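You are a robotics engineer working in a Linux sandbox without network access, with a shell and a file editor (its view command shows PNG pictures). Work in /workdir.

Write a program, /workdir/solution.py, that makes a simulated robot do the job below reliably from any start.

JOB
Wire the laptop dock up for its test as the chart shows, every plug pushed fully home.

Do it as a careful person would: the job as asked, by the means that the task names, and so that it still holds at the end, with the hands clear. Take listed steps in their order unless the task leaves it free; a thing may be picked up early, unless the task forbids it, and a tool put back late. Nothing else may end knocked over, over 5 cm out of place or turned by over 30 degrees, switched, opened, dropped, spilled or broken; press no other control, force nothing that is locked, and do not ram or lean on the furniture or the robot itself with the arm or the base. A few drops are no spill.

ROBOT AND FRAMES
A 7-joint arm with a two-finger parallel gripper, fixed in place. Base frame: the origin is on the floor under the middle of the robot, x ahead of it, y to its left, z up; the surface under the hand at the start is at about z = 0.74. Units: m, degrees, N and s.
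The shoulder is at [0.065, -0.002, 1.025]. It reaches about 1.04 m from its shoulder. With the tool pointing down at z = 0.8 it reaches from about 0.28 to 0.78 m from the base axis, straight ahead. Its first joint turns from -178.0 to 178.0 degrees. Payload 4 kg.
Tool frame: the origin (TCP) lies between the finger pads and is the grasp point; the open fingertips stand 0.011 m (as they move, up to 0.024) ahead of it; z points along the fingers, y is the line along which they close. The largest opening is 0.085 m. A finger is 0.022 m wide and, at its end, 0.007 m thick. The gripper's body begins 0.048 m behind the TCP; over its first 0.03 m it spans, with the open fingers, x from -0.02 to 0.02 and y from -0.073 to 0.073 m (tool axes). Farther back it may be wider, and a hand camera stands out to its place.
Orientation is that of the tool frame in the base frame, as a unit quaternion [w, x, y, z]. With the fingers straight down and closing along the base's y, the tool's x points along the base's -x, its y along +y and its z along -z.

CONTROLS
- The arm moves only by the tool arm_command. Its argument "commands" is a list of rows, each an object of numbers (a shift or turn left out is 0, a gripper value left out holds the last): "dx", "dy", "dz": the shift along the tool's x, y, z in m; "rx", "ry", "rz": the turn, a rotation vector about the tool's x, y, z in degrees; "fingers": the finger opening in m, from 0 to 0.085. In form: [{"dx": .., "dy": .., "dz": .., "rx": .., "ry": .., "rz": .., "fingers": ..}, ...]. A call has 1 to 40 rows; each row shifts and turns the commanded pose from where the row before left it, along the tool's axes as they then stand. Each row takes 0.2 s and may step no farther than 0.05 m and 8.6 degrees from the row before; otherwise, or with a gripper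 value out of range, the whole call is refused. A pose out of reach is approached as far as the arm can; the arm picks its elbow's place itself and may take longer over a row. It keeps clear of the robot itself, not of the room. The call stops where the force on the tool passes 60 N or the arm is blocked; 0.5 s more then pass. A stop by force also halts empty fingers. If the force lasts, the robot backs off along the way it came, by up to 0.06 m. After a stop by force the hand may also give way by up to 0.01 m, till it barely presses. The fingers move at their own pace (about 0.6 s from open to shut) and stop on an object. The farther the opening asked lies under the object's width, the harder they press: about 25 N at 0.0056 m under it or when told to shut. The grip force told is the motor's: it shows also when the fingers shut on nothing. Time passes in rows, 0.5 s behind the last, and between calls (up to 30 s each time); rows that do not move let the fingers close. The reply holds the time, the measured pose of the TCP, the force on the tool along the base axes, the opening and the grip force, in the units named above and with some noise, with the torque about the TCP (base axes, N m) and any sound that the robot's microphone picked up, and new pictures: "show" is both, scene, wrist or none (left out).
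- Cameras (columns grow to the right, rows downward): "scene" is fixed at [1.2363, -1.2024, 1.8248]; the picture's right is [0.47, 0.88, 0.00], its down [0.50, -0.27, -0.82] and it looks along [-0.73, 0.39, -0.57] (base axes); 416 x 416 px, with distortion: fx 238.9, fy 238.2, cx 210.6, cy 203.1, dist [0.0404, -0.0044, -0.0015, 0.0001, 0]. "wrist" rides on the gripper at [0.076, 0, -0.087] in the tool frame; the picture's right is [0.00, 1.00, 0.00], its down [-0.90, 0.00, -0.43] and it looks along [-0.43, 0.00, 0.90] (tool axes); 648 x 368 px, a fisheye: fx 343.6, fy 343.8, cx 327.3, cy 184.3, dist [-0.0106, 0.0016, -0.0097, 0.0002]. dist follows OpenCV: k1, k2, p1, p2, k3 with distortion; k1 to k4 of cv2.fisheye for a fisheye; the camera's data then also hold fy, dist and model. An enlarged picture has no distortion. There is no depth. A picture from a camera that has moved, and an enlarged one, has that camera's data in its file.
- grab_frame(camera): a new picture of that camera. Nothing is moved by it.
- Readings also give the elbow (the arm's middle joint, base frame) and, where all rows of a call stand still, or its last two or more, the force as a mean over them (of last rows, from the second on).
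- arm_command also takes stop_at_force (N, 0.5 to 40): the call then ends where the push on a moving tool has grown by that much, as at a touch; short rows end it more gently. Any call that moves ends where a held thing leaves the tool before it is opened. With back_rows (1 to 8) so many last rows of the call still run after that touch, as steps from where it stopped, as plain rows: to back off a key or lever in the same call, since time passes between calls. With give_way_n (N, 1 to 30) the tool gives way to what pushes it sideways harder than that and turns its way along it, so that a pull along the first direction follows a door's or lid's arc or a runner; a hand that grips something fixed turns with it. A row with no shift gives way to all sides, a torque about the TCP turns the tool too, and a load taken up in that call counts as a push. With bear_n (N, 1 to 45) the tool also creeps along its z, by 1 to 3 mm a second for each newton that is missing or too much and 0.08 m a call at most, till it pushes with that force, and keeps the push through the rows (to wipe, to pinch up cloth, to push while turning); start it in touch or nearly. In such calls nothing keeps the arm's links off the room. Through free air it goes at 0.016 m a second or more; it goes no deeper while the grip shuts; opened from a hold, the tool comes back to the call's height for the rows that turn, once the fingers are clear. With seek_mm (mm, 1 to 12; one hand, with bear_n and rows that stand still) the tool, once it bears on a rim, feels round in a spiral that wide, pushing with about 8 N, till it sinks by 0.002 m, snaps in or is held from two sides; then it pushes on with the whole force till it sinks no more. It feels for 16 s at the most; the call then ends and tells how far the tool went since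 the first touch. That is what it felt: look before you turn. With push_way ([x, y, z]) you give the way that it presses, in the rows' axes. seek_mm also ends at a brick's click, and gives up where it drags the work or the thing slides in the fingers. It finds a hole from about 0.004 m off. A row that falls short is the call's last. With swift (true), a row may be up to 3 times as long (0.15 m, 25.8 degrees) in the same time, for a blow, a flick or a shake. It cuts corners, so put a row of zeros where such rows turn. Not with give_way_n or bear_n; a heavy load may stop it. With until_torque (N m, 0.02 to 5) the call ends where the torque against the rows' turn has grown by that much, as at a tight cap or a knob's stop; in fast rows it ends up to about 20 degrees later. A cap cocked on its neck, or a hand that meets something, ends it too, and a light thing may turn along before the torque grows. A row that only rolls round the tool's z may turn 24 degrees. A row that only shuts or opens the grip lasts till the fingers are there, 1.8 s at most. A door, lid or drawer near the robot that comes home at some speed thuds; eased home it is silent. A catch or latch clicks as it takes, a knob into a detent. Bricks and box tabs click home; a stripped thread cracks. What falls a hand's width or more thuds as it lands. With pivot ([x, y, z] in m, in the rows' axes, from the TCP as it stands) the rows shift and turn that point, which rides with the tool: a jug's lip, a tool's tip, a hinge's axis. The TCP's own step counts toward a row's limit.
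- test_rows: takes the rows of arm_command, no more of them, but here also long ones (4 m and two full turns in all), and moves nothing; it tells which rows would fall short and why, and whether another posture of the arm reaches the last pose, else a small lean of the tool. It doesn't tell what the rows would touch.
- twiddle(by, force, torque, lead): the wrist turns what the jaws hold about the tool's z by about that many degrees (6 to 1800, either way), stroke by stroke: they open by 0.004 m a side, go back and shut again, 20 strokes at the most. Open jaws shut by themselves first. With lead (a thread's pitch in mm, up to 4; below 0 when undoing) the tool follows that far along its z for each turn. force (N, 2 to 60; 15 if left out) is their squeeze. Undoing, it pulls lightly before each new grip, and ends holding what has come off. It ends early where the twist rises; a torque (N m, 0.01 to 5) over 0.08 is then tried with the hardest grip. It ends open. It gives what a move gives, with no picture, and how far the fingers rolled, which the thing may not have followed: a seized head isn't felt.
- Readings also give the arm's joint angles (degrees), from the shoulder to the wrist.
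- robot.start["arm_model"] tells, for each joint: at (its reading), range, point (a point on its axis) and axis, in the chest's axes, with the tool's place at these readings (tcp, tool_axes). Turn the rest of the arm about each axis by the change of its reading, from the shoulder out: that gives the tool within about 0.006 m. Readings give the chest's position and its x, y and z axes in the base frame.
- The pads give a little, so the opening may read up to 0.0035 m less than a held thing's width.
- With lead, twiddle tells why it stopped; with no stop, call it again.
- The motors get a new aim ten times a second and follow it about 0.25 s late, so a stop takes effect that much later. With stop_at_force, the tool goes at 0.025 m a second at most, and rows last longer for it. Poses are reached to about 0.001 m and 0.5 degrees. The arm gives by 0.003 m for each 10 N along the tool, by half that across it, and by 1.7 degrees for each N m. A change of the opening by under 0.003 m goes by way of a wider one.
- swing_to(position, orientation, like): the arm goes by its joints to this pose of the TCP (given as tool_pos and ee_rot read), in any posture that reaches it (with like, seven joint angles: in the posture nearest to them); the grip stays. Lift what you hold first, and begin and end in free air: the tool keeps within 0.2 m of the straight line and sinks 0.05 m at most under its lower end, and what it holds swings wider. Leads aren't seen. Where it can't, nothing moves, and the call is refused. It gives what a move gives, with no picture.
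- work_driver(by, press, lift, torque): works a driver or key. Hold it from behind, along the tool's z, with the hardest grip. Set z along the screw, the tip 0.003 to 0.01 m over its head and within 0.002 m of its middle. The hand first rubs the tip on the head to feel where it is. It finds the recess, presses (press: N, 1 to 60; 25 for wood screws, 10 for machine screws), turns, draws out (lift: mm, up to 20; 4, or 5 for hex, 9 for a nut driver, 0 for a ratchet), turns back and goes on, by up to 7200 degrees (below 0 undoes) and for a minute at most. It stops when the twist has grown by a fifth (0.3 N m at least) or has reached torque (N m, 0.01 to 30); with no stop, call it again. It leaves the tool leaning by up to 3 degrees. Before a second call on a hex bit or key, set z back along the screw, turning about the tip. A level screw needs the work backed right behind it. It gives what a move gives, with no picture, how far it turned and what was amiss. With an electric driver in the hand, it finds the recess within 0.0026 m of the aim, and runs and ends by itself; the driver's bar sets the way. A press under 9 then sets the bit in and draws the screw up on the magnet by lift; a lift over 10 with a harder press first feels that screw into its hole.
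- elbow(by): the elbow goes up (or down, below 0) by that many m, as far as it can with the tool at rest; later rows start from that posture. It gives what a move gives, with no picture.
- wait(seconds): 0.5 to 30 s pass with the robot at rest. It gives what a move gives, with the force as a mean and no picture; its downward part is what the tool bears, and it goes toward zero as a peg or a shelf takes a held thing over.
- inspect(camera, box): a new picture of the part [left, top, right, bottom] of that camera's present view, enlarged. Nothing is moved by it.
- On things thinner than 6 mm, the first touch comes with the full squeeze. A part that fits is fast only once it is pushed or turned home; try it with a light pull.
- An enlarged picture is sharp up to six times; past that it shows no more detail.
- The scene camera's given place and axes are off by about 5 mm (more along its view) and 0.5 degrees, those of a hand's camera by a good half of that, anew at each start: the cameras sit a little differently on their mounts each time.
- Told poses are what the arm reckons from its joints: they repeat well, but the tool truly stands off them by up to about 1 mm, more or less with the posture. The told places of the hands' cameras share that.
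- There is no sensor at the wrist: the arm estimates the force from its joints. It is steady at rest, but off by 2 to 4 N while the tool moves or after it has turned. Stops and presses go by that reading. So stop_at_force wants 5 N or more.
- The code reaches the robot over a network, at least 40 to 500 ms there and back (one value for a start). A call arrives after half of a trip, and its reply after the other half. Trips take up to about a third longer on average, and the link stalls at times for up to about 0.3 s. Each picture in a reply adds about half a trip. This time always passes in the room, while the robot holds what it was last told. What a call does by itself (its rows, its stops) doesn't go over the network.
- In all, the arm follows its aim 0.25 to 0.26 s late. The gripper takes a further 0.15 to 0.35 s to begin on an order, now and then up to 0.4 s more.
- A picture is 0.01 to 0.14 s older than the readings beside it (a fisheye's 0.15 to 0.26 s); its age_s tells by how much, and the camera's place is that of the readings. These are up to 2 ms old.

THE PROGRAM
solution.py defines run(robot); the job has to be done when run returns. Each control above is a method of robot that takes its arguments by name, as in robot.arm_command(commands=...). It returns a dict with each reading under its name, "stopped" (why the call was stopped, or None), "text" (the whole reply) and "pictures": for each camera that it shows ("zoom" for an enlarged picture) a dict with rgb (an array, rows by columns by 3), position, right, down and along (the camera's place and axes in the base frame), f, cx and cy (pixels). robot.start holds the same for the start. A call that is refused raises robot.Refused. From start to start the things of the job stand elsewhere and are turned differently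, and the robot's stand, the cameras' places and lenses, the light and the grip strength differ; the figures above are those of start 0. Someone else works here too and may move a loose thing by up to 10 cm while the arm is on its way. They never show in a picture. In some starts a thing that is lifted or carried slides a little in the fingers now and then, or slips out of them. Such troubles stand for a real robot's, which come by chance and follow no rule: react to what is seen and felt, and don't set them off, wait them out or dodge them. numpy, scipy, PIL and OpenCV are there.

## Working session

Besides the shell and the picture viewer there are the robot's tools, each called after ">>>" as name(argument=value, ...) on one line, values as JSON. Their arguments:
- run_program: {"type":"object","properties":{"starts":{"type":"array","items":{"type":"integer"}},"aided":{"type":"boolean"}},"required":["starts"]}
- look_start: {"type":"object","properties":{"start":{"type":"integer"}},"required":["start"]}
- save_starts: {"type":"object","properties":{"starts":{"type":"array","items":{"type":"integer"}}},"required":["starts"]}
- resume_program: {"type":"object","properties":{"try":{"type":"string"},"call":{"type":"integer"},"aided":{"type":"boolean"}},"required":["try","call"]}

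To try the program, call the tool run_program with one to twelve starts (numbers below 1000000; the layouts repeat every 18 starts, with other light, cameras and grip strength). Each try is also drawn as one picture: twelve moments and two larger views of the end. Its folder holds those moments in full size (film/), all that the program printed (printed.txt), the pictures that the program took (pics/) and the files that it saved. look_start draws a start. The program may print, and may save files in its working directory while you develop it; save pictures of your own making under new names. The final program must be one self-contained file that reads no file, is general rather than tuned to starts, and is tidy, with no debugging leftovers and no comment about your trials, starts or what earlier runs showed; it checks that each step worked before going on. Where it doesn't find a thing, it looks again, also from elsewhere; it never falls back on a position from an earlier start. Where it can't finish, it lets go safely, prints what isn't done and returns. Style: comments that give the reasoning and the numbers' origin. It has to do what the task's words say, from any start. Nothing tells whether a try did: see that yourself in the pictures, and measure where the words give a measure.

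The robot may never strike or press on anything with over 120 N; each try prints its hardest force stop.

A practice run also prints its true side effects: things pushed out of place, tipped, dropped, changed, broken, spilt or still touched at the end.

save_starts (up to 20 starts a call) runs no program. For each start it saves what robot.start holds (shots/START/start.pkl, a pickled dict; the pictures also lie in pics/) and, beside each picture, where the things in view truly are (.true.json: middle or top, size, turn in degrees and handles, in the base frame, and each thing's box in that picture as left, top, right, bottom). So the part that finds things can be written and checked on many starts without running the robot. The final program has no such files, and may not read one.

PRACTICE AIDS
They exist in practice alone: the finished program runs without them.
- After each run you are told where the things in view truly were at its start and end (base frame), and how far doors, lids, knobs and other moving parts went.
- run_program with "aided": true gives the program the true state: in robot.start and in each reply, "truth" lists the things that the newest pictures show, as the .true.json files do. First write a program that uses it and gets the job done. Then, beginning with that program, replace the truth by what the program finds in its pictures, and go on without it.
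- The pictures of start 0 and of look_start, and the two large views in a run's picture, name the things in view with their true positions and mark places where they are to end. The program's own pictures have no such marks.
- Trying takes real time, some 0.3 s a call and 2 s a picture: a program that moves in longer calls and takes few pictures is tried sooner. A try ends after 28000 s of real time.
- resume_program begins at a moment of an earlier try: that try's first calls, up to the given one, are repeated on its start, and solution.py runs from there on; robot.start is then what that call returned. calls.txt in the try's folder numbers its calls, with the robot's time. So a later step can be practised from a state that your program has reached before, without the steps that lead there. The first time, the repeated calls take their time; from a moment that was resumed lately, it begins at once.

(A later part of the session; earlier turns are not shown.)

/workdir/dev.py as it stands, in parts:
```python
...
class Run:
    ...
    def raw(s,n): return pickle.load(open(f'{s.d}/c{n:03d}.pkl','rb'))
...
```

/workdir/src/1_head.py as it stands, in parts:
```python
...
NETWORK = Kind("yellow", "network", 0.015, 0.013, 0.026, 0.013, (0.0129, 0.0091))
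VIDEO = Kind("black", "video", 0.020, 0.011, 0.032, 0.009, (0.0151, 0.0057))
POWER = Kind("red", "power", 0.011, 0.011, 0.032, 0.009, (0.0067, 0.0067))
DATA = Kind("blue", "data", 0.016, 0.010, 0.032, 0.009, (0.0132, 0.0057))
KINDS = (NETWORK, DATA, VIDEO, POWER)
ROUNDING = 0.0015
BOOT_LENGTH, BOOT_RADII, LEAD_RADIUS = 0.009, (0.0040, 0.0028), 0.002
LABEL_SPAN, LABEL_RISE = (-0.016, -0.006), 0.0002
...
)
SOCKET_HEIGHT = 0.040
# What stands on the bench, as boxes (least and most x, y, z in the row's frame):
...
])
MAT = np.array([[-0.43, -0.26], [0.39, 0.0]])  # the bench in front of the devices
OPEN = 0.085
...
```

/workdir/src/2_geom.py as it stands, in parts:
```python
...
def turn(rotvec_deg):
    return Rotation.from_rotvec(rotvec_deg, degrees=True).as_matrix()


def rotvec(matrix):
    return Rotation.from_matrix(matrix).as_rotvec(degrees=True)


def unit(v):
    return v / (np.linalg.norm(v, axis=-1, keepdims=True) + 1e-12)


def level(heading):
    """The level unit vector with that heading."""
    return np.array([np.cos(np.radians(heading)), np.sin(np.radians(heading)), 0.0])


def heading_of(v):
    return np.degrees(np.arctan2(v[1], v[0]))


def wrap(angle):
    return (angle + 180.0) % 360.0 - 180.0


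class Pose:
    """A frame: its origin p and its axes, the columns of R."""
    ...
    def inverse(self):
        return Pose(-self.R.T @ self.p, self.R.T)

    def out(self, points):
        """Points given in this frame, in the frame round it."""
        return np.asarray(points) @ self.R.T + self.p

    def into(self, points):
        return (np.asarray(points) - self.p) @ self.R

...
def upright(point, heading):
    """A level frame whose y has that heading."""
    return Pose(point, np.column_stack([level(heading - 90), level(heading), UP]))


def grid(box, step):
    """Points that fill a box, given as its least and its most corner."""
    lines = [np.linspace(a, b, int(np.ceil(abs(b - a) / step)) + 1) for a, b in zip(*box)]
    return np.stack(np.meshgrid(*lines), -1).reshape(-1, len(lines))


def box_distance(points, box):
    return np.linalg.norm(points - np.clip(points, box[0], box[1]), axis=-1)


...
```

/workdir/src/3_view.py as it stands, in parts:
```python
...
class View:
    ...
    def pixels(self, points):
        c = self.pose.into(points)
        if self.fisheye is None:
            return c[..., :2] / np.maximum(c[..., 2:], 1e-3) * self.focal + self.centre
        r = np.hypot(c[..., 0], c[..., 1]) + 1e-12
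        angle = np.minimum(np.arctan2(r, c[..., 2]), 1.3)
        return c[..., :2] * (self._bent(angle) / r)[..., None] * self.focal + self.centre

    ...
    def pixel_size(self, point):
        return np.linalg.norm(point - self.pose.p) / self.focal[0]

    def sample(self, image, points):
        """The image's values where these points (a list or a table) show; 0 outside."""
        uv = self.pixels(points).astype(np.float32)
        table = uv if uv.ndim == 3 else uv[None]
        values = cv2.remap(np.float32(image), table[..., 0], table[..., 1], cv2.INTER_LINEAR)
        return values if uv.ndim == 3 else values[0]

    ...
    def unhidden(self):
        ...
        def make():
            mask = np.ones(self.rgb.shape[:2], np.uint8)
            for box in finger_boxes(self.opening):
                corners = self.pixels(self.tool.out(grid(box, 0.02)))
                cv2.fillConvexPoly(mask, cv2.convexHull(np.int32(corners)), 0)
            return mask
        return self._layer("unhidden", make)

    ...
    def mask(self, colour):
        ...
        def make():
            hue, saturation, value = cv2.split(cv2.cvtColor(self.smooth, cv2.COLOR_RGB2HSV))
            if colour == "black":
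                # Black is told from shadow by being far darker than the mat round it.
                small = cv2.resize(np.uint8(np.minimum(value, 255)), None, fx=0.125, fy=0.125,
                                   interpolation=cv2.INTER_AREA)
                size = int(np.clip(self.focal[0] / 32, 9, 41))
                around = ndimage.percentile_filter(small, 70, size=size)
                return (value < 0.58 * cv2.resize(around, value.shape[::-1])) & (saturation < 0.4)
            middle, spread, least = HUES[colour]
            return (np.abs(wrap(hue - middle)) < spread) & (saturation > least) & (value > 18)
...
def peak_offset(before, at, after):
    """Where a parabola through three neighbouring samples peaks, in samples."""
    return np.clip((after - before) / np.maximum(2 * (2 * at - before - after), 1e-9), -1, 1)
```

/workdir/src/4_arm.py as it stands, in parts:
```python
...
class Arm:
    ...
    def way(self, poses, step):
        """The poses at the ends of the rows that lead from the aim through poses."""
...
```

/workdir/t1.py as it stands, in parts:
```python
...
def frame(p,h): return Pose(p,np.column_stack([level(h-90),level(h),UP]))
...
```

View /workdir/v/a.png

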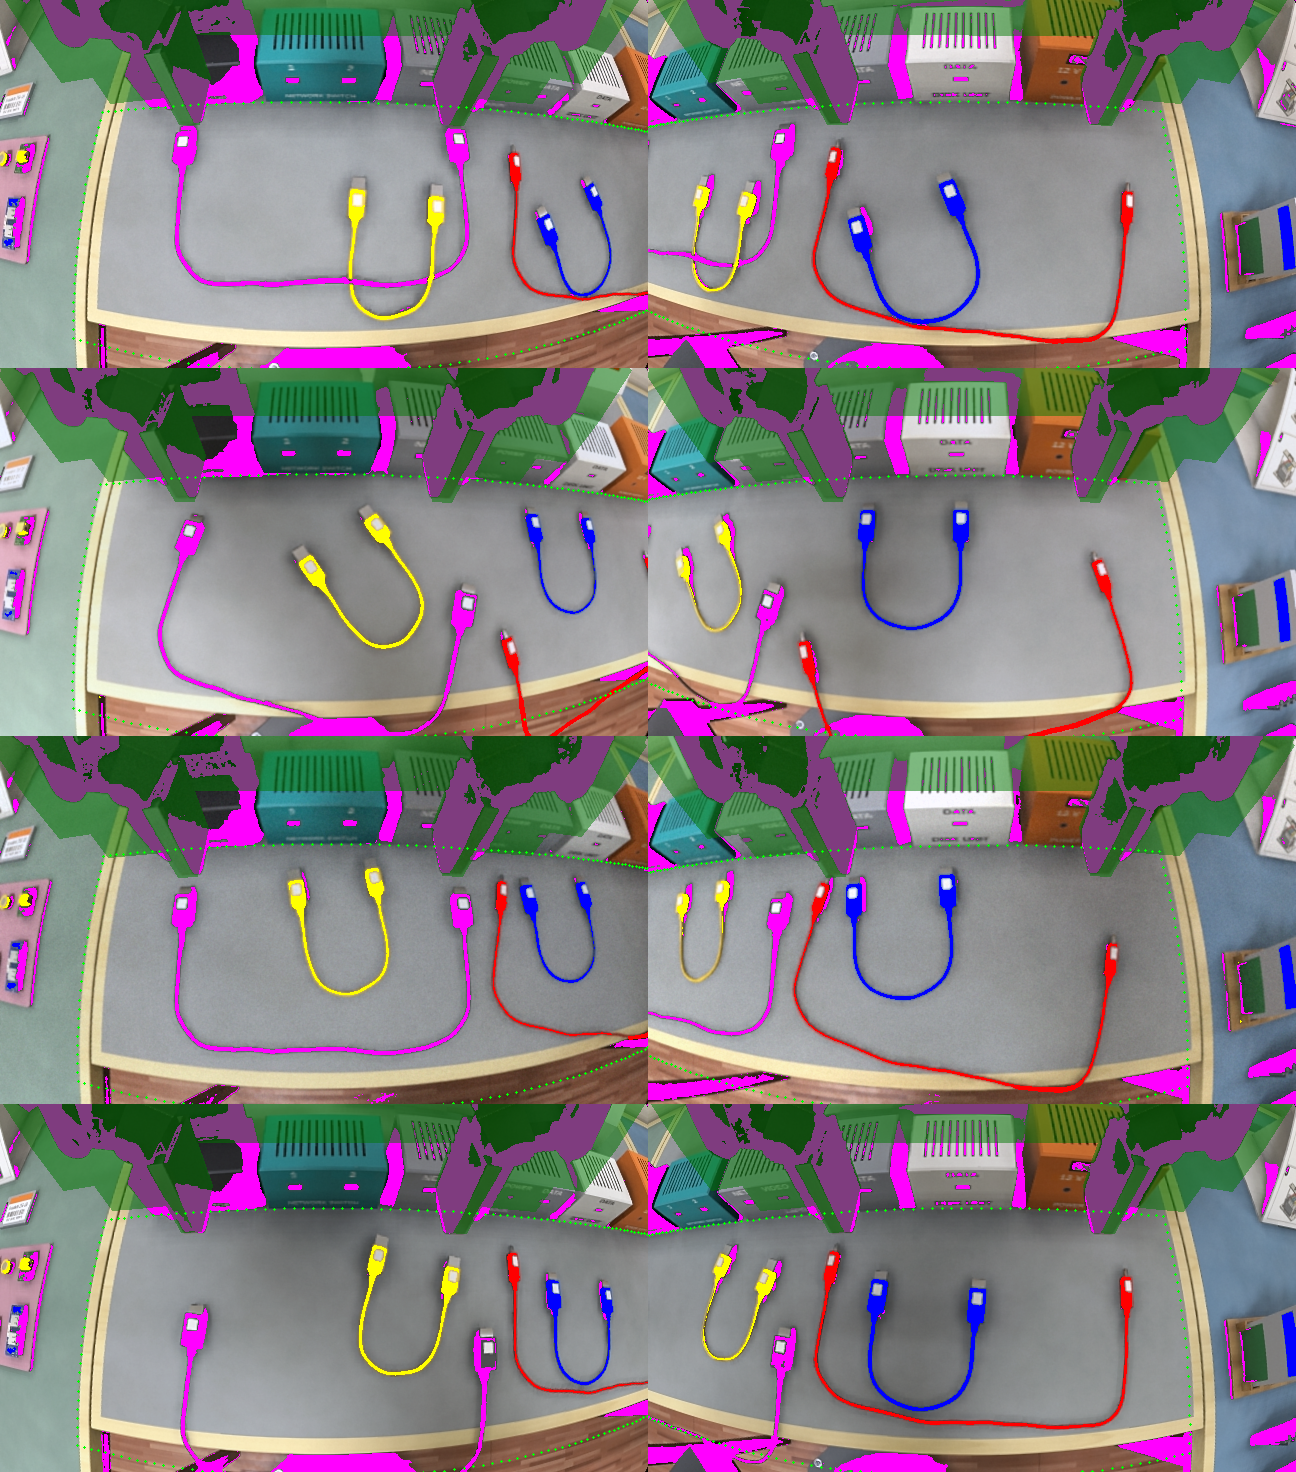

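```bash
cd /workdir; python3 - <<'E'
import re
def sub(f,a,b):
    s=open(f).read(); assert a in s,(f,a); open(f,'w').write(s.replace(a,b))
sub('src/1_head.py','-0.299','-0.300'); sub('src/1_head.py','0.163','0.162'); sub('src/1_head.py','0.315','0.316')
sub('src/1_head.py','SOCKET_HEIGHT = 0.040','SOCKET_HEIGHT = 0.041')
sub('src/1_head.py','[[-0.43, -0.26], [0.39, 0.0]]','[[-0.41, -0.245], [0.41, 0.0]]')
sub('src/3_view.py','''                return (value < 0.58 * cv2.resize(around, value.shape[::-1])) & (saturation < 0.4)''',
'''                ratio = value / (cv2.resize(around, value.shape[::-1]) + 1.0)
                return np.clip((0.80 - ratio) / 0.25, 0, 1) * (saturation < 0.4)''')
sub('src/3_view.py','''            return mask
''','''            return cv2.erode(mask, np.ones((3, 3), np.uint8), iterations=int(self.focal[0] / 150))
''')
E
cat > sub.py <<'E'
def sub(f,a,b):
    f='/workdir/src/'+f if not f.startswith('/') else f
    s=open(f).read(); assert s.count(a)==1,(f,s.count(a),a); open(f,'w').write(s.replace(a,b))
E
cat > src/6_plugs.py <<'E'
# ---------------------------------------------------------------- plugs in pictures

# A plug's pose, and the shares of its body's and its label's outline that pictures bear out.
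Fit = namedtuple("Fit", "pose body label")


def body_box(kind):
    return np.array([[-kind.width / 2, -kind.body, -kind.height / 2],
                     [kind.width / 2, 0.0, kind.height / 2]])


def body_middle(kind, pose):
    return pose.out([0.0, -kind.body / 2, 0.0])


def without_seated(view, kind, seated):
    """The mask of a plug's colour, less the fingers and the plugs that sit in sockets."""
    mask = view.mask(kind.colour) * view.unhidden
    box = body_box(kind) + [[-0.003, -BOOT_LENGTH, -0.003], [0.003, 0.0, 0.003]]
    for pose in seated:
        cv2.fillConvexPoly(mask, cv2.convexHull(np.int32(view.pixels(pose.out(grid(box, 1))))), 0)
    return mask


def plug_pattern(kind, width, heading):
    """Weights, one for each square mm, that add up to 1 on a plug seen from above.

    The boot and the lead tell back from front. The label and the metal tip, which
    mirrors whatever is near, count neither way.
    """
    x, y = np.meshgrid(*[np.arange(-36, 37) * 0.001] * 2)
    c, s = np.cos(np.radians(heading)), np.sin(np.radians(heading))
    along, aside = x * c + y * s - kind.body / 2, np.abs(x * s - y * c)
    outside = np.maximum(aside - width / 2, np.abs(along + kind.body / 2) - kind.body / 2)
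    label = (aside < width / 4 + 0.0005) & (np.abs(along - np.mean(LABEL_SPAN)) < 0.006)
    behind = (along < -kind.body - 0.002) & (along > -kind.body - 0.018)
    body, tail = (outside < -0.0005) & ~label, behind & (aside < LEAD_RADIUS)
    ring = (outside > 0.003) & (outside < 0.007) & (aside > 0.007) & (along < 0)
    ring |= behind & (np.abs(aside - 0.009) < 0.002) & (outside > 0.003)
    ring |= (np.abs(along - kind.tip - 0.004) < 0.002) & (aside < width / 2)
    return np.float32(0.72 * body / body.sum() + 0.28 * tail / tail.sum() - 0.9 * ring / ring.sum())


def find_plugs(view, kind, row, area, seated=()):
    """(score, rough pose) of the plugs of a kind that lie in an area of the bench, best first."""
    x, y = np.meshgrid(*[np.arange(a, b, 0.001) for a, b in zip(*area)])
    points = row.out(np.stack([x, y, 0 * x + kind.height / 2], -1))
    plan = view.sample(without_seated(view, kind, seated), points) * (y < -0.001)
    headings = np.arange(0, 360, 6)
    widths = {kind.width, kind.height if kind.width > 1.5 * kind.height else kind.width}
    scores = np.max([[cv2.filter2D(plan, -1, plug_pattern(kind, width, heading),
                                   borderType=cv2.BORDER_CONSTANT) for heading in headings]
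                     for width in widths], axis=0)
    best, found = scores.max(0), []
    while best.max() > 0.5 and len(found) < 4:
        k = np.unravel_index(best.argmax(), best.shape)
        heading = heading_of(row.R[:, 0]) + headings[scores[:, k[0], k[1]].argmax()]
        found.append((best[k], upright(points[k] + level(heading) * kind.body / 2, heading)))
        local = found[-1][1].into(points)
        best[(np.abs(local[..., 0]) < kind.width / 2 + 0.003) & (np.abs(local[..., 1] + 0.02) < 0.04)] = 0
    return found


def outline(kind, eye):
    """Points on the edges that a plug shows to an eye, all in the plug's frame.

    Gives the points, the directions across the line of sight that lead out of the
    plug's colour, and which of the points are the label's.
    """
    points, normals, on_label = [], [], []

    def edge(a, b, outward, radii, is_label=False):
        share = np.linspace(0.1, 0.9, max(4, int(np.linalg.norm(b - a) / 0.0009)))[:, None]
        line = a + share * (b - a)
        across = unit(np.cross(b - a, line - eye))
        across *= np.sign(across @ outward)[:, None]
        points.append(line + across * (radii[0] + share * (radii[1] - radii[0])))
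        normals.append(across)
        on_label.extend([is_label] * len(line))

    # The rounded body is a smaller box with a ball rolled round it. Its outline follows
    # those edges at which a face toward the eye meets a face away from it.
    core = body_box(kind) + [[ROUNDING], [-ROUNDING]]
    for (i, j, k), m, n in product(((0, 1, 2), (1, 2, 0), (2, 0, 1)), (0, 1), (0, 1)):
        ends, outward = core.copy(), np.zeros(3)
        ends[:, j], ends[:, k] = core[m, j], core[n, k]
        outward[j], outward[k] = 2 * m - 1, 2 * n - 1
        facing = (eye - ends[0]) * outward > ROUNDING
        if facing[j] != facing[k]:
            edge(*ends, outward, (ROUNDING, ROUNDING))
    rear, back = np.array([0.0, -kind.body, 0.0]), np.array([0.0, -1.0, 0.0])
    body_count = len(on_label)
    for side in (1, -1):
        edge(rear, rear + BOOT_LENGTH * back, side * np.cross(back, rear - eye), BOOT_RADII)
    boot_count = len(on_label)
    top = kind.height / 2 + LABEL_RISE
    if unit(eye - [0.0, np.mean(LABEL_SPAN), top])[2] > 0.25:
        corners = np.array([[x * kind.width / 4, LABEL_SPAN[end], top]
                            for x, end in ((-1, 0), (1, 0), (1, 1), (-1, 1))])
        for a, b in zip(corners, np.roll(corners, 1, 0)):
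            edge(a, b, corners.mean(0) - (a + b) / 2, (0.0, 0.0), True)
    points, normals, on_label = np.vstack(points), np.vstack(normals), np.array(on_label)

    # Where body and boot overlap in the picture there is no edge to be seen.
    probes = points + 0.0007 * normals
    sight = probes[:, None] + unit(probes - eye)[:, None] * np.arange(-0.04, 0.04, 0.001)[:, None]
    behind = -kind.body - sight[..., 1]
    girth = np.interp(behind, [0, BOOT_LENGTH], BOOT_RADII)
    on_boot = ((behind > 0) & (behind < 0.02) & (np.hypot(sight[..., 0], sight[..., 2]) < girth)).any(1)
    on_body = (box_distance(sight, core) < ROUNDING).any(1)
    shown = ~np.r_[on_boot[:body_count], on_body[body_count:boot_count], ~on_label[boot_count:]]
    return points[shown], normals[shown], on_label[shown]


def edge_offsets(view, colour, points, normals, reach):
    """How far along each normal the colour ends; NaN where no such edge is within reach."""
    step = view.pixel_size(points[0])
    count = int(reach / step) + 5
    offsets = step * np.arange(-count, count + 1)
    lines = points[:, None] + offsets[:, None] * normals[:, None]
    tint, mask = (view.sample(image, lines) for image in (view.tint(colour), view.mask(colour)))
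    fall = -ndimage.gaussian_filter1d(tint, 1.0, axis=1, order=1)
    inside, outside = np.roll(mask, 3, 1), np.roll(mask, -3, 1)
    # Shadows are dark too, so for black the strength of the edge alone must tell.
    gate, least = (1.0, 0.035) if colour == "black" else (inside * (1 - 0.8 * outside), 1.5)
    score = fall * gate * (1 - 0.3 * (offsets / offsets[-1]) ** 2)
    best = score[:, 3:-3].argmax(1) + 3
    rows = np.arange(len(points))
    fine = peak_offset(fall[rows, best - 1], fall[rows, best], fall[rows, best + 1])
    in_picture = view.sample(np.ones(view.rgb.shape[:2]), lines).min(1) > 0.99
    return np.where((score[rows, best] > least) & in_picture, offsets[best] + step * fine, np.nan)


def fit_plug(views, kind, guess, spread, reach=0.004):
    """Fit a plug's shape to the edges in pictures, starting from a guess.

    spread tells how far the guess may be off: mm along and degrees about the plug's axes.
    """
    middle = np.array([0.0, -kind.body / 2, 0.0])
    spread = np.r_[np.array(spread[:3]) / 1000, np.radians(spread[3:])]
    pose = guess
    for span in (reach, reach, reach / 2, reach / 2, 0.001, 0.001, 0.0006, 0.0006):
        rows, offsets, on_label, tolerance = [], [], [], []
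        for view in views:
            points, normals, labels = outline(kind, pose.into(view.pose.p))
            rows.append(np.hstack([normals, np.cross(points - middle, normals)]))
            offsets.append(edge_offsets(view, kind.colour, pose.out(points), normals @ pose.R.T, span))
            on_label.append(labels)
            tolerance.append(np.full(len(points), 0.00025 + 0.7 * view.pixel_size(pose.p)))
        rows, offsets, on_label, tolerance = map(np.concatenate, (rows, offsets, on_label, tolerance))
        seen = ~np.isnan(offsets)
        offsets = np.nan_to_num(offsets)
        to_guess = pose.inverse() * guess
        to_guess = np.r_[to_guess.out(middle) - middle, np.radians(rotvec(to_guess.R))]
        change = np.zeros(6)
        for _ in range(5):  # edges that belong to something else lose their weight
            misfit = offsets - rows @ change
            weights = seen / (1 + (4 * misfit / span) ** 2) ** 2 / (tolerance + span / 4) ** 2
            change = np.linalg.solve(rows.T * weights @ rows + np.diag(spread ** -2),
                                     rows.T * weights @ offsets + to_guess / spread ** 2)
        R = turn(np.degrees(change[3:]))
        pose = pose * Pose(change[:3] + middle - R @ middle, R)
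    good = seen & (np.abs(misfit) < tolerance)
    return Fit(pose, good[~on_label].mean(), good[on_label].mean() if on_label.any() else 0.0)


E
cat >> dev.py <<'E'
def draw(im,v,kind,pose,col=(0,255,0)):
    P,N,L=outline(kind,pose.into(v.pose.p))
    for uv in v.pixels(pose.out(P)): cv2.circle(im,tuple(np.int32(np.round(uv*16))),16,col,-1,cv2.LINE_AA,4)
    return im
def euler(pose):
    f,r=pose.R[:,1],pose.R[:,0]
    return np.array([heading_of(f),np.degrees(np.arcsin(f[2])),np.degrees(np.arctan2(-r[2],pose.R[2,2]))]).round(2)
def whole_middle(kind,pose): return pose.out([0,(kind.tip-kind.body-0.009)/2,0])
KN={k.colour:k for k in KINDS}
E
cat > t3.py <<'E'
from dev import *
import time
for d in sorted(glob.glob('runs/007*')):
    r=Run(d); r.row.p[2]-=0.001
    for n,kinds,area in zip(r.pics[-2:],((NETWORK,VIDEO),(POWER,DATA)),([[-0.41,-0.26],[0.1,0]],[[-0.1,-0.26],[0.41,0]])):
        v=r.view(n); T=r.raw(n)['truth']
        for kind in kinds:
            t0=time.time(); F=find_plugs(v,kind,r.row,area); o=f'{d[-2:]} {kind.colour:6} '
            for sc,p in F:
                f=fit_plug([v],kind,p,(3,3,1,3,3,8),0.003)
                t=min((t for t in T if t['name'].startswith(kind.colour) and 'plug' in t['name']),key=lambda t:np.linalg.norm(t['centre']-p.p))
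                o+=f'| {sc:.2f} {((whole_middle(kind,p)-t["centre"])*1000).round(0)[:2]} {wrap(euler(p)[0]-90-t["yaw"]):.0f} > {((whole_middle(kind,f.pose)-t["centre"])*1000).round(0)} {wrap(euler(f.pose)[0]-90-t["yaw"]):.0f} {f.body:.2f} {f.label:.2f}'
            print(o)
print(time.time()-t0)
E
python3 t3.py
```

```text
11 yellow | 0.82 [0. 0.] 1 > [-1. -0. -0.] 0 0.53 0.71| 0.78 [ 1. -0.] -0 > [-0. -1.  1.] -2 0.88 0.76
11 black  | 0.85 [-203.  -78.] -85 > [-204.  -78.    1.] -91 0.26 0.00| 0.84 [ 3. -0.] 5 > [ 1. -1.  1.] 1 1.00 0.91| 0.82 [0. 0.] -1 > [-0. -1.  1.] -2 1.00 0.75| 0.81 [ -48. -226.] 89 > [ -51. -225.    1.] 89 0.32 0.00
11 red    | 0.87 [1. 0.] 5 > [ 0. -1.  1.] 2 0.49 0.68| 0.84 [-0. -0.] -3 > [-1. -1.  1.] -4 0.67 0.44| 0.62 [-124.  -47.] -81 > [-123.  -46.    1.] -78 0.30 0.00| 0.50 [-155.  -16.] 99 > [-156.  -16.    1.] 97 0.20 0.32
11 blue   | 0.90 [-1.  0.] 4 > [ 0. -1.  0.] 0 0.57 1.00| 0.89 [ 0. -1.] 2 > [-0. -2.  0.] -1 0.90 1.00| 0.52 [-20. -40.] 178 > [-20. -40.   0.] 178 0.11 0.00| 0.51 [-15. -42.] -178 > [-15. -42.   0.] -177 0.10 0.00
12 yellow | 0.86 [ 2. -0.] -4 > [ 1. -1.  1.] -2 0.80 1.00| 0.84 [1. 0.] -4 > [ 1. -1.  1.] -3 0.70 0.58
12 black  | 0.90 [ 2. -0.] 3 > [ 2. -0.  1.] 2 0.85 0.50| 0.85 [-147.    3.] -75 > [-148.    1.    1.] -75 0.27 0.00| 0.81 [0. 1.] -3 > [-0. -0.  1.] -2 0.97 0.59| 0.72 [-176.   35.] 99 > [-177.   34.    1.] 98 0.12 0.05
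12 red    | 0.83 [ 2. -0.] 2 > [ 2. -1.  0.] 0 0.55 0.68| 0.79 [ 0. -1.] -4 > [ 0. -1.  1.] -1 0.83 0.41| 0.64 [-93. -91.] -88 > [-92. -89.   1.] -83 0.31 0.12| 0.62 [-134.  -65.] 80 > [-133.  -65.    1.] 80 0.09 0.00
12 blue   | 0.90 [ 1. -0.] -0 > [ 0. -1.  1.] -1 0.88 1.00| 0.85 [ 3. -1.] -0 > [ 1. -1.  1.] 0 0.48 0.89
14 yellow | 0.82 [4. 0.] -4 > [ 2. -2.  1.] -4 0.69 0.71| 0.81 [3. 1.] 2 > [ 2. -1.  1.] -0 0.81 0.84
14 black  | 0.87 [1. 0.] -0 > [ 0. -1.  1.] -2 1.00 0.59| 0.83 [ 3. -1.] 6 > [ 2. -1.  1.] 2 0.96 0.64| 0.63 [-32. -40.] -174 > [-32. -40.   1.] -174 0.06 0.00| 0.61 [-133.  -53.] -90 > [-132.  -52.    1.] -91 0.06 0.02
14 red    | 0.81 [ 2. -2.] 1 > [ 1. -2.  1.] 0 0.50 0.65| 0.80 [1. 0.] 1 > [ 1. -1.  1.] -0 0.50 0.68| 0.64 [-117.  -45.] -77 > [-116.  -44.    1.] -76 0.36 0.06
14 blue   | 0.90 [3. 0.] 1 > [ 2. -1.  1.] 0 0.54 1.00| 0.89 [2. 0.] 1 > [ 1. -1.  1.] 1 0.94 1.00| 0.55 [-31. -35.] 175 > [-32. -34.   1.] 171 0.20 0.24| 0.52 [-28. -33.] 175 > [-29. -33.   1.] 174 0.13 0.29
17 yellow | 0.88 [ 1. -1.] -2 > [-1. -2. -0.] -1 0.98 1.00| 0.85 [ 1. -0.] -2 > [-1. -1. -0.] -0 0.60 0.71
17 black  | 0.93 [  -9. -156.] 95 > [ -10. -157.   -0.] 95 0.28 0.00| 0.85 [-138.    6.] -92 > [-139.    5.   -0.] -87 0.25 0.00| 0.84 [ 1. -2.] -1 > [-0. -1. -0.] 1 0.98 0.82| 0.79 [-27. -19.] 4 > [-25. -18.  -0.] 6 0.16 0.05
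17 red    | 0.87 [-1.  0.] -1 > [-1. -2. -0.] -2 0.78 0.65| 0.86 [ 0. -0.] 5 > [-1. -1. -0.] 3 0.72 0.41| 0.52 [-34. -30.] -175 > [-35. -30.  -0.] -178 0.12 0.32| 0.50 [12. -2.] -19 > [12. -3. -0.] -19 0.11 0.15
17 blue   | 0.92 [-0. -1.] -1 > [-1. -1. -1.] 1 0.83 1.00| 0.89 [ 0. -0.] 5 > [-0. -2. -1.] 1 0.57 1.00| 0.52 [-34. -31.] -175 > [-33. -31.  -1.] -175 0.11 0.00| 0.52 [-37. -32.] 179 > [-37. -32.  -1.] 180 0.09 0.00
18 yellow | 0.85 [ 0. -0.] -1 > [ 0. -1.  1.] -2 0.80 1.00| 0.83 [ 0. -0.] -1 > [-0. -1.  1.] -1 0.50 0.71
18 black  | 0.92 [0. 0.] 5 > [ 0. -1.  1.] 1 0.92 0.66| 0.84 [-157.  -87.] -72 > [-157.  -87.    0.] -72 0.29 0.09| 0.79 [  70. -141.] 95 > [  70. -141.    1.] 94 0.23 0.00| 0.75 [-10. -32.] 6 > [-10. -32.   0.] 8 0.08 0.00
18 red    | 0.85 [ 2. -1.] 1 > [ 1. -1.  1.] 0 0.75 0.68| 0.77 [-1. -0.] -0 > [-1. -0.  1.] -1 0.50 0.68| 0.66 [-147.  -71.] -84 > [-147.  -72.    1.] -83 0.10 0.00| 0.54 [-24. -58.] -12 > [-24. -58.   1.] -9 0.19 0.24
18 blue   | 0.90 [0. 2.] -1 > [ 1. -0.  0.] 0 0.92 1.00| 0.87 [0. 1.] -1 > [ 1. -0.  1.] -1 0.57 0.92| 0.52 [ 21. -38.] -175 > [ 21. -38.   1.] -175 0.11 0.00
19 yellow | 0.90 [ 2. -0.] -1 > [ 0. -1.  1.] -0 0.96 1.00| 0.87 [3. 1.] 5 > [ 1. -1.  1.] 5 0.69 0.92
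19 black  | 0.90 [ -31. -229.] 92 > [ -31. -228.    1.] 92 0.02 0.16| 0.90 [1. 1.] -4 > [ 1. -1.  1.] -2 1.00 0.66| 0.86 [-170.  -76.] -94 > [-171.  -77.    1.] -89 0.28 0.00| 0.85 [ 3. -0.] 2 > [ 1. -1.  1.] 1 1.00 0.82
19 red    | 0.86 [ 3. -0.] 3 > [ 2. -1.  1.] -0 0.58 0.68| 0.86 [ 1. -0.] -3 > [ 0. -1.  1.] -3 0.76 0.50| 0.60 [-169.   61.] 99 > [-170.   61.    1.] 97 0.30 0.32| 0.51 [-58. -27.] -9 > [-58. -27.   1.] -7 0.10 0.32
19 blue   | 0.93 [2. 0.] 4 > [ 1. -1.  0.] 0 0.49 1.00| 0.90 [ 2. -0.] -2 > [ 0. -1.  0.] -2 0.83 1.00| 0.52 [-31. -30.] -176 > [-31. -30.   0.] -176 0.11 0.03| 0.51 [-32. -28.] 178 > [-32. -28.   0.] 178 0.11 0.00
t9 yellow | 0.85 [-0.  0.] -3 > [-1. -0.  1.] -3 0.66 0.58| 0.84 [-1.  1.] 3 > [-1. -0. -0.] -1 0.86 1.00
t9 black  | 0.94 [ -49. -203.] 89 > [ -49. -203.    1.] 89 0.04 0.02| 0.92 [-216.  -39.] -91 > [-218.  -41.    1.] -92 0.35 0.00| 0.86 [0. 1.] 5 > [-0.  0.  1.] 2 0.90 0.50| 0.78 [-9.  3.] 11 > [-8.  2.  1.] 12 0.27 0.02
t9 red    | 0.88 [-0. -0.] 3 > [-1. -1.  1.] 1 0.49 0.68| 0.84 [-1. -0.] -3 > [-1. -1.  1.] -3 0.72 0.47| 0.70 [  -4. -162.] -99 > [  -5. -164.    1.] -101 0.25 0.32| 0.58 [  25. -184.] -93 > [  25. -185.    1.] -91 0.21 0.32
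t9 blue   | 0.89 [-0.  0.] 1 > [-1. -0.  0.] 1 0.89 1.00| 0.87 [ 0. -1.] 1 > [-0. -1.  0.] 0 0.53 0.95
1.1215198040008545
```

```bash
cd /workdir && cat src/1_head.py src/2_geom.py src/3_view.py
```

```text
"""Wire the laptop dock as its chart shows.

The hand camera finds the row of devices, is calibrated on the row's sockets and
reads the chart. Then, plug by plug: look the bench over, choose a plug that lies
free, fit its shape to close pictures, pick it up, measure it in the fingers, line
it up with its socket and push it home. At the end every seat is looked at again.

Units are m, degrees and N. The row's frame has x to the right along the devices,
y into them and z up; its origin is on the bench under the middle of the dock's
face. A plug's frame has y toward its tip and z toward its white label; its origin
is the middle of the body's front, which meets the socket's mouth when it is home.
"""
from collections import namedtuple
from itertools import product

import cv2
import numpy as np
from scipy import ndimage
from scipy.optimize import least_squares
from scipy.spatial.transform import Rotation

UP = np.array([0.0, 0.0, 1.0])
BENCH_Z = 0.74  # from the task; measured anew on the sockets

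# The equipment's sizes, measured in enlarged pictures. A plug is a box with rounded
# edges, a metal tip ahead, a conical boot behind and a label half as wide as itself.
Kind = namedtuple("Kind", "colour use width height body tip hole")
NETWORK = Kind("yellow", "network", 0.015, 0.013, 0.026, 0.013, (0.0129, 0.0091))
VIDEO = Kind("black", "video", 0.020, 0.011, 0.032, 0.009, (0.0151, 0.0057))
POWER = Kind("red", "power", 0.011, 0.011, 0.032, 0.009, (0.0067, 0.0067))
DATA = Kind("blue", "data", 0.016, 0.010, 0.032, 0.009, (0.0132, 0.0057))
KINDS = (NETWORK, DATA, VIDEO, POWER)
ROUNDING = 0.0015
BOOT_LENGTH, BOOT_RADII, LEAD_RADIUS = 0.009, (0.0040, 0.0028), 0.002
LABEL_SPAN, LABEL_RISE = (-0.016, -0.006), 0.0002

Socket = namedtuple("Socket", "name kind x")
SOCKETS = (
    Socket("monitor VIDEO", VIDEO, -0.300),
    Socket("switch 1", NETWORK, -0.196), Socket("switch 2", NETWORK, -0.144),
    Socket("dock NET", NETWORK, -0.069), Socket("dock VIDEO", VIDEO, -0.023),
    Socket("dock POWER", POWER, 0.023), Socket("dock DATA", DATA, 0.069),
    Socket("disk DATA", DATA, 0.162),
    Socket("supply 12 V", POWER, 0.260), Socket("supply 19 V", POWER, 0.316),
)
SOCKET_HEIGHT = 0.041
# What stands on the bench, as boxes (least and most x, y, z in the row's frame):
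# the low devices, the power supply, the monitor's screen and the chart.
FIXTURES = np.array([
    [[-0.362, 0.0, -0.1], [0.215, 0.08, 0.072]],
    [[0.225, 0.0, -0.1], [0.350, 0.08, 0.092]],
    [[-0.362, 0.035, -0.1], [-0.236, 0.08, 0.170]],
    [[-0.300, 0.095, -0.1], [0.300, 0.30, 0.360]],
])
MAT = np.array([[-0.41, -0.245], [0.41, 0.0]])  # the bench in front of the devices
OPEN = 0.085


class Trouble(Exception):
    """A step did not work; the text says which."""


# ---------------------------------------------------------------- geometry

def turn(rotvec_deg):
    return Rotation.from_rotvec(rotvec_deg, degrees=True).as_matrix()


def rotvec(matrix):
    return Rotation.from_matrix(matrix).as_rotvec(degrees=True)


def unit(v):
    return v / (np.linalg.norm(v, axis=-1, keepdims=True) + 1e-12)


def level(heading):
    """The level unit vector with that heading."""
    return np.array([np.cos(np.radians(heading)), np.sin(np.radians(heading)), 0.0])


def heading_of(v):
    return np.degrees(np.arctan2(v[1], v[0]))


def wrap(angle):
    return (angle + 180.0) % 360.0 - 180.0


class Pose:
    """A frame: its origin p and its axes, the columns of R."""

    def __init__(self, p, R):
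        self.p, self.R = np.array(p, float), np.array(R, float)

    def __mul__(self, other):
        return Pose(self.p + self.R @ other.p, self.R @ other.R)

    def inverse(self):
        return Pose(-self.R.T @ self.p, self.R.T)

    def out(self, points):
        """Points given in this frame, in the frame round it."""
        return np.asarray(points) @ self.R.T + self.p

    def into(self, points):
        return (np.asarray(points) - self.p) @ self.R

    def shifted(self, by):
        return Pose(self.p + by, self.R)

    def toward(self, other, share):
        return Pose(self.p + share * (other.p - self.p),
                    self.R @ turn(share * rotvec(self.R.T @ other.R)))

    def gap(self, other):
        """Distance (m) and angle (degrees) to another pose."""
        return np.linalg.norm(other.p - self.p), np.linalg.norm(rotvec(self.R.T @ other.R))


def tool_axes(heading, lean):
    """Fingers down and leaning toward the heading, the camera behind them."""
    ahead, s, c = level(heading), np.sin(np.radians(lean)), np.cos(np.radians(lean))
    x, z = -ahead * c - UP * s, ahead * s - UP * c
    return np.column_stack([x, np.cross(z, x), z])


def tool_pose(reply):
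    w, x, y, z = reply["ee_rot"]
    return Pose(reply["tool_pos"], Rotation.from_quat([x, y, z, w]).as_matrix())


def camera_pose(picture):
    axes = np.column_stack([picture["right"], picture["down"], picture["along"]])
    return Pose(picture["position"], Rotation.from_matrix(axes).as_matrix())


def upright(point, heading):
    """A level frame whose y has that heading."""
    return Pose(point, np.column_stack([level(heading - 90), level(heading), UP]))


def grid(box, step):
    """Points that fill a box, given as its least and its most corner."""
    lines = [np.linspace(a, b, int(np.ceil(abs(b - a) / step)) + 1) for a, b in zip(*box)]
    return np.stack(np.meshgrid(*lines), -1).reshape(-1, len(lines))


def box_distance(points, box):
    return np.linalg.norm(points - np.clip(points, box[0], box[1]), axis=-1)


def fingertip(opening):
    """How far the fingertips stand ahead of the TCP: 0.011 open, 0.024 nearly shut.

    They ride on a parallelogram of 57 mm links that is upright at an opening of 10 mm.
    """
    return 0.0243 - 0.057 + np.sqrt(0.057 ** 2 - (opening / 2 - 0.005) ** 2)


def finger_boxes(opening):
    """Both pads, then the links behind them and the gripper's body, in the tool frame."""
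    half, tip = opening / 2, fingertip(opening)
    parts = [(0.011, half, half + 0.0075, tip - 0.038, tip),
             (0.014, half + 0.005, half + 0.026, tip - 0.052, tip - 0.019),
             (0.020, half + 0.005, max(half + 0.032, 0.050), tip - 0.075, tip - 0.038)]
    boxes = [np.sort([[-x, side * inner, back], [x, side * outer, front]], axis=0)
             for x, inner, outer, back, front in parts for side in (1, -1)]
    return boxes + [np.array([[-0.020, -0.073, -0.078], [0.020, 0.073, -0.048]])]


def hand_points(opening):
    """Points all over the hand, with generous boxes for its base and its camera."""
    base = [[-0.042, -0.055, -0.200], [0.042, 0.055, -0.078]]
    camera = [[0.048, -0.030, -0.135], [0.112, 0.030, -0.072]]
    return np.vstack([grid(box, 0.015) for box in finger_boxes(opening) + [base, camera]])


# ---------------------------------------------------------------- pictures

class View:
    """A picture of the hand camera, with its geometry and its colours."""

    def __init__(self, picture, mount_error, white, opening, mount):
        self.told = camera_pose(picture)
        self.tool = self.told * mount.inverse()
        self.pose = self.told * mount_error
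        self.opening = opening
        self.focal = np.array([picture["f"], picture.get("fy", picture["f"])])
        self.centre = np.array([picture["cx"], picture["cy"]])
        self.fisheye = np.array(picture["dist"]) if picture.get("model") == "fisheye" else None
        self.rgb = picture["rgb"].astype(np.float32) / np.float32(white)
        self._layers = {}

    def _bent(self, angle):
        return angle * np.polyval([*self.fisheye[::-1], 1.0], angle ** 2)

    def pixels(self, points):
        c = self.pose.into(points)
        if self.fisheye is None:
            return c[..., :2] / np.maximum(c[..., 2:], 1e-3) * self.focal + self.centre
        r = np.hypot(c[..., 0], c[..., 1]) + 1e-12
        angle = np.minimum(np.arctan2(r, c[..., 2]), 1.3)
        return c[..., :2] * (self._bent(angle) / r)[..., None] * self.focal + self.centre

    def rays(self, pixels):
        xy = (np.asarray(pixels, float) - self.centre) / self.focal
        if self.fisheye is not None:
            r = np.linalg.norm(xy, axis=-1, keepdims=True) + 1e-12
            angles = np.linspace(0.0, 1.3, 1300)
            xy = xy / r * np.tan(np.interp(r, self._bent(angles), angles))
        return unit(np.concatenate([xy, np.ones_like(xy[..., :1])], -1)) @ self.pose.R.T

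    def on_plane(self, pixels, point, normal=UP):
        rays = self.rays(pixels)
        return self.pose.p + rays * ((point - self.pose.p) @ normal / (rays @ normal))[..., None]

    def pixel_size(self, point):
        return np.linalg.norm(point - self.pose.p) / self.focal[0]

    def sample(self, image, points):
        """The image's values where these points (a list or a table) show; 0 outside."""
        uv = self.pixels(points).astype(np.float32)
        table = uv if uv.ndim == 3 else uv[None]
        values = cv2.remap(np.float32(image), table[..., 0], table[..., 1], cv2.INTER_LINEAR)
        return values if uv.ndim == 3 else values[0]

    def _layer(self, name, make):
        if name not in self._layers:
            self._layers[name] = np.float32(make())
        return self._layers[name]

    @property
    def smooth(self):
        return self._layer("smooth", lambda: cv2.GaussianBlur(self.rgb, (0, 0), 0.8))

    @property
    def log_light(self):
        """Log brightness, so that an edge is as strong in shade as in light."""
        return self._layer("light", lambda: np.log(self.smooth.mean(2) + 10.0))

    @property
    def unhidden(self):
        """1 where the robot's own fingers are not in the way."""
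        def make():
            mask = np.ones(self.rgb.shape[:2], np.uint8)
            for box in finger_boxes(self.opening):
                corners = self.pixels(self.tool.out(grid(box, 0.02)))
                cv2.fillConvexPoly(mask, cv2.convexHull(np.int32(corners)), 0)
            return cv2.erode(mask, np.ones((3, 3), np.uint8), iterations=int(self.focal[0] / 150))
        return self._layer("unhidden", make)

    def tint(self, colour):
        """A signal that is higher on this colour than on anything grey."""
        if colour == "black":
            return -self.log_light
        weights = {"yellow": (0.0, 1.0, -1.0), "blue": (0.0, -1.0, 1.0), "red": (1.0, -1.0, 0.0)}
        return self._layer("tint " + colour, lambda: self.smooth @ np.float32(weights[colour]))

    def mask(self, colour):
        """1 where the picture has this colour."""
        def make():
            hue, saturation, value = cv2.split(cv2.cvtColor(self.smooth, cv2.COLOR_RGB2HSV))
            if colour == "black":
                # Black is told from shadow by being far darker than the mat round it.
                small = cv2.resize(np.uint8(np.minimum(value, 255)), None, fx=0.125, fy=0.125,
                                   interpolation=cv2.INTER_AREA)
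                size = int(np.clip(self.focal[0] / 32, 9, 41))
                around = ndimage.percentile_filter(small, 70, size=size)
                ratio = value / (cv2.resize(around, value.shape[::-1]) + 1.0)
                return np.clip((0.80 - ratio) / 0.25, 0, 1) * (saturation < 0.4)
            middle, spread, least = HUES[colour]
            return (np.abs(wrap(hue - middle)) < spread) & (saturation > least) & (value > 18)
        return self._layer("mask " + colour, make)


# Hue, its spread and the least saturation of each colour, with the grey mat made neutral.
# The bench's wooden edge has the hue of the yellow lead but is paler.
HUES = {"yellow": (47, 14, 0.55), "red": (0, 12, 0.50), "blue": (218, 18, 0.45),
        "teal": (178, 24, 0.45), "orange": (24, 11, 0.70)}


def blobs(mask, least):
    """The patches of a mask with at least so many pixels, each as a list of pixels."""
    mask = cv2.morphologyEx(np.uint8(mask), cv2.MORPH_CLOSE, np.ones((5, 5), np.uint8))
    count, labels, stats, _ = cv2.connectedComponentsWithStats(mask)
    return [np.argwhere(labels == k)[:, ::-1] for k in range(1, count) if stats[k, 4] >= least]


def peak_offset(before, at, after):
    """Where a parabola through three neighbouring samples peaks, in samples."""
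    return np.clip((after - before) / np.maximum(2 * (2 * at - before - after), 1e-9), -1, 1)
```

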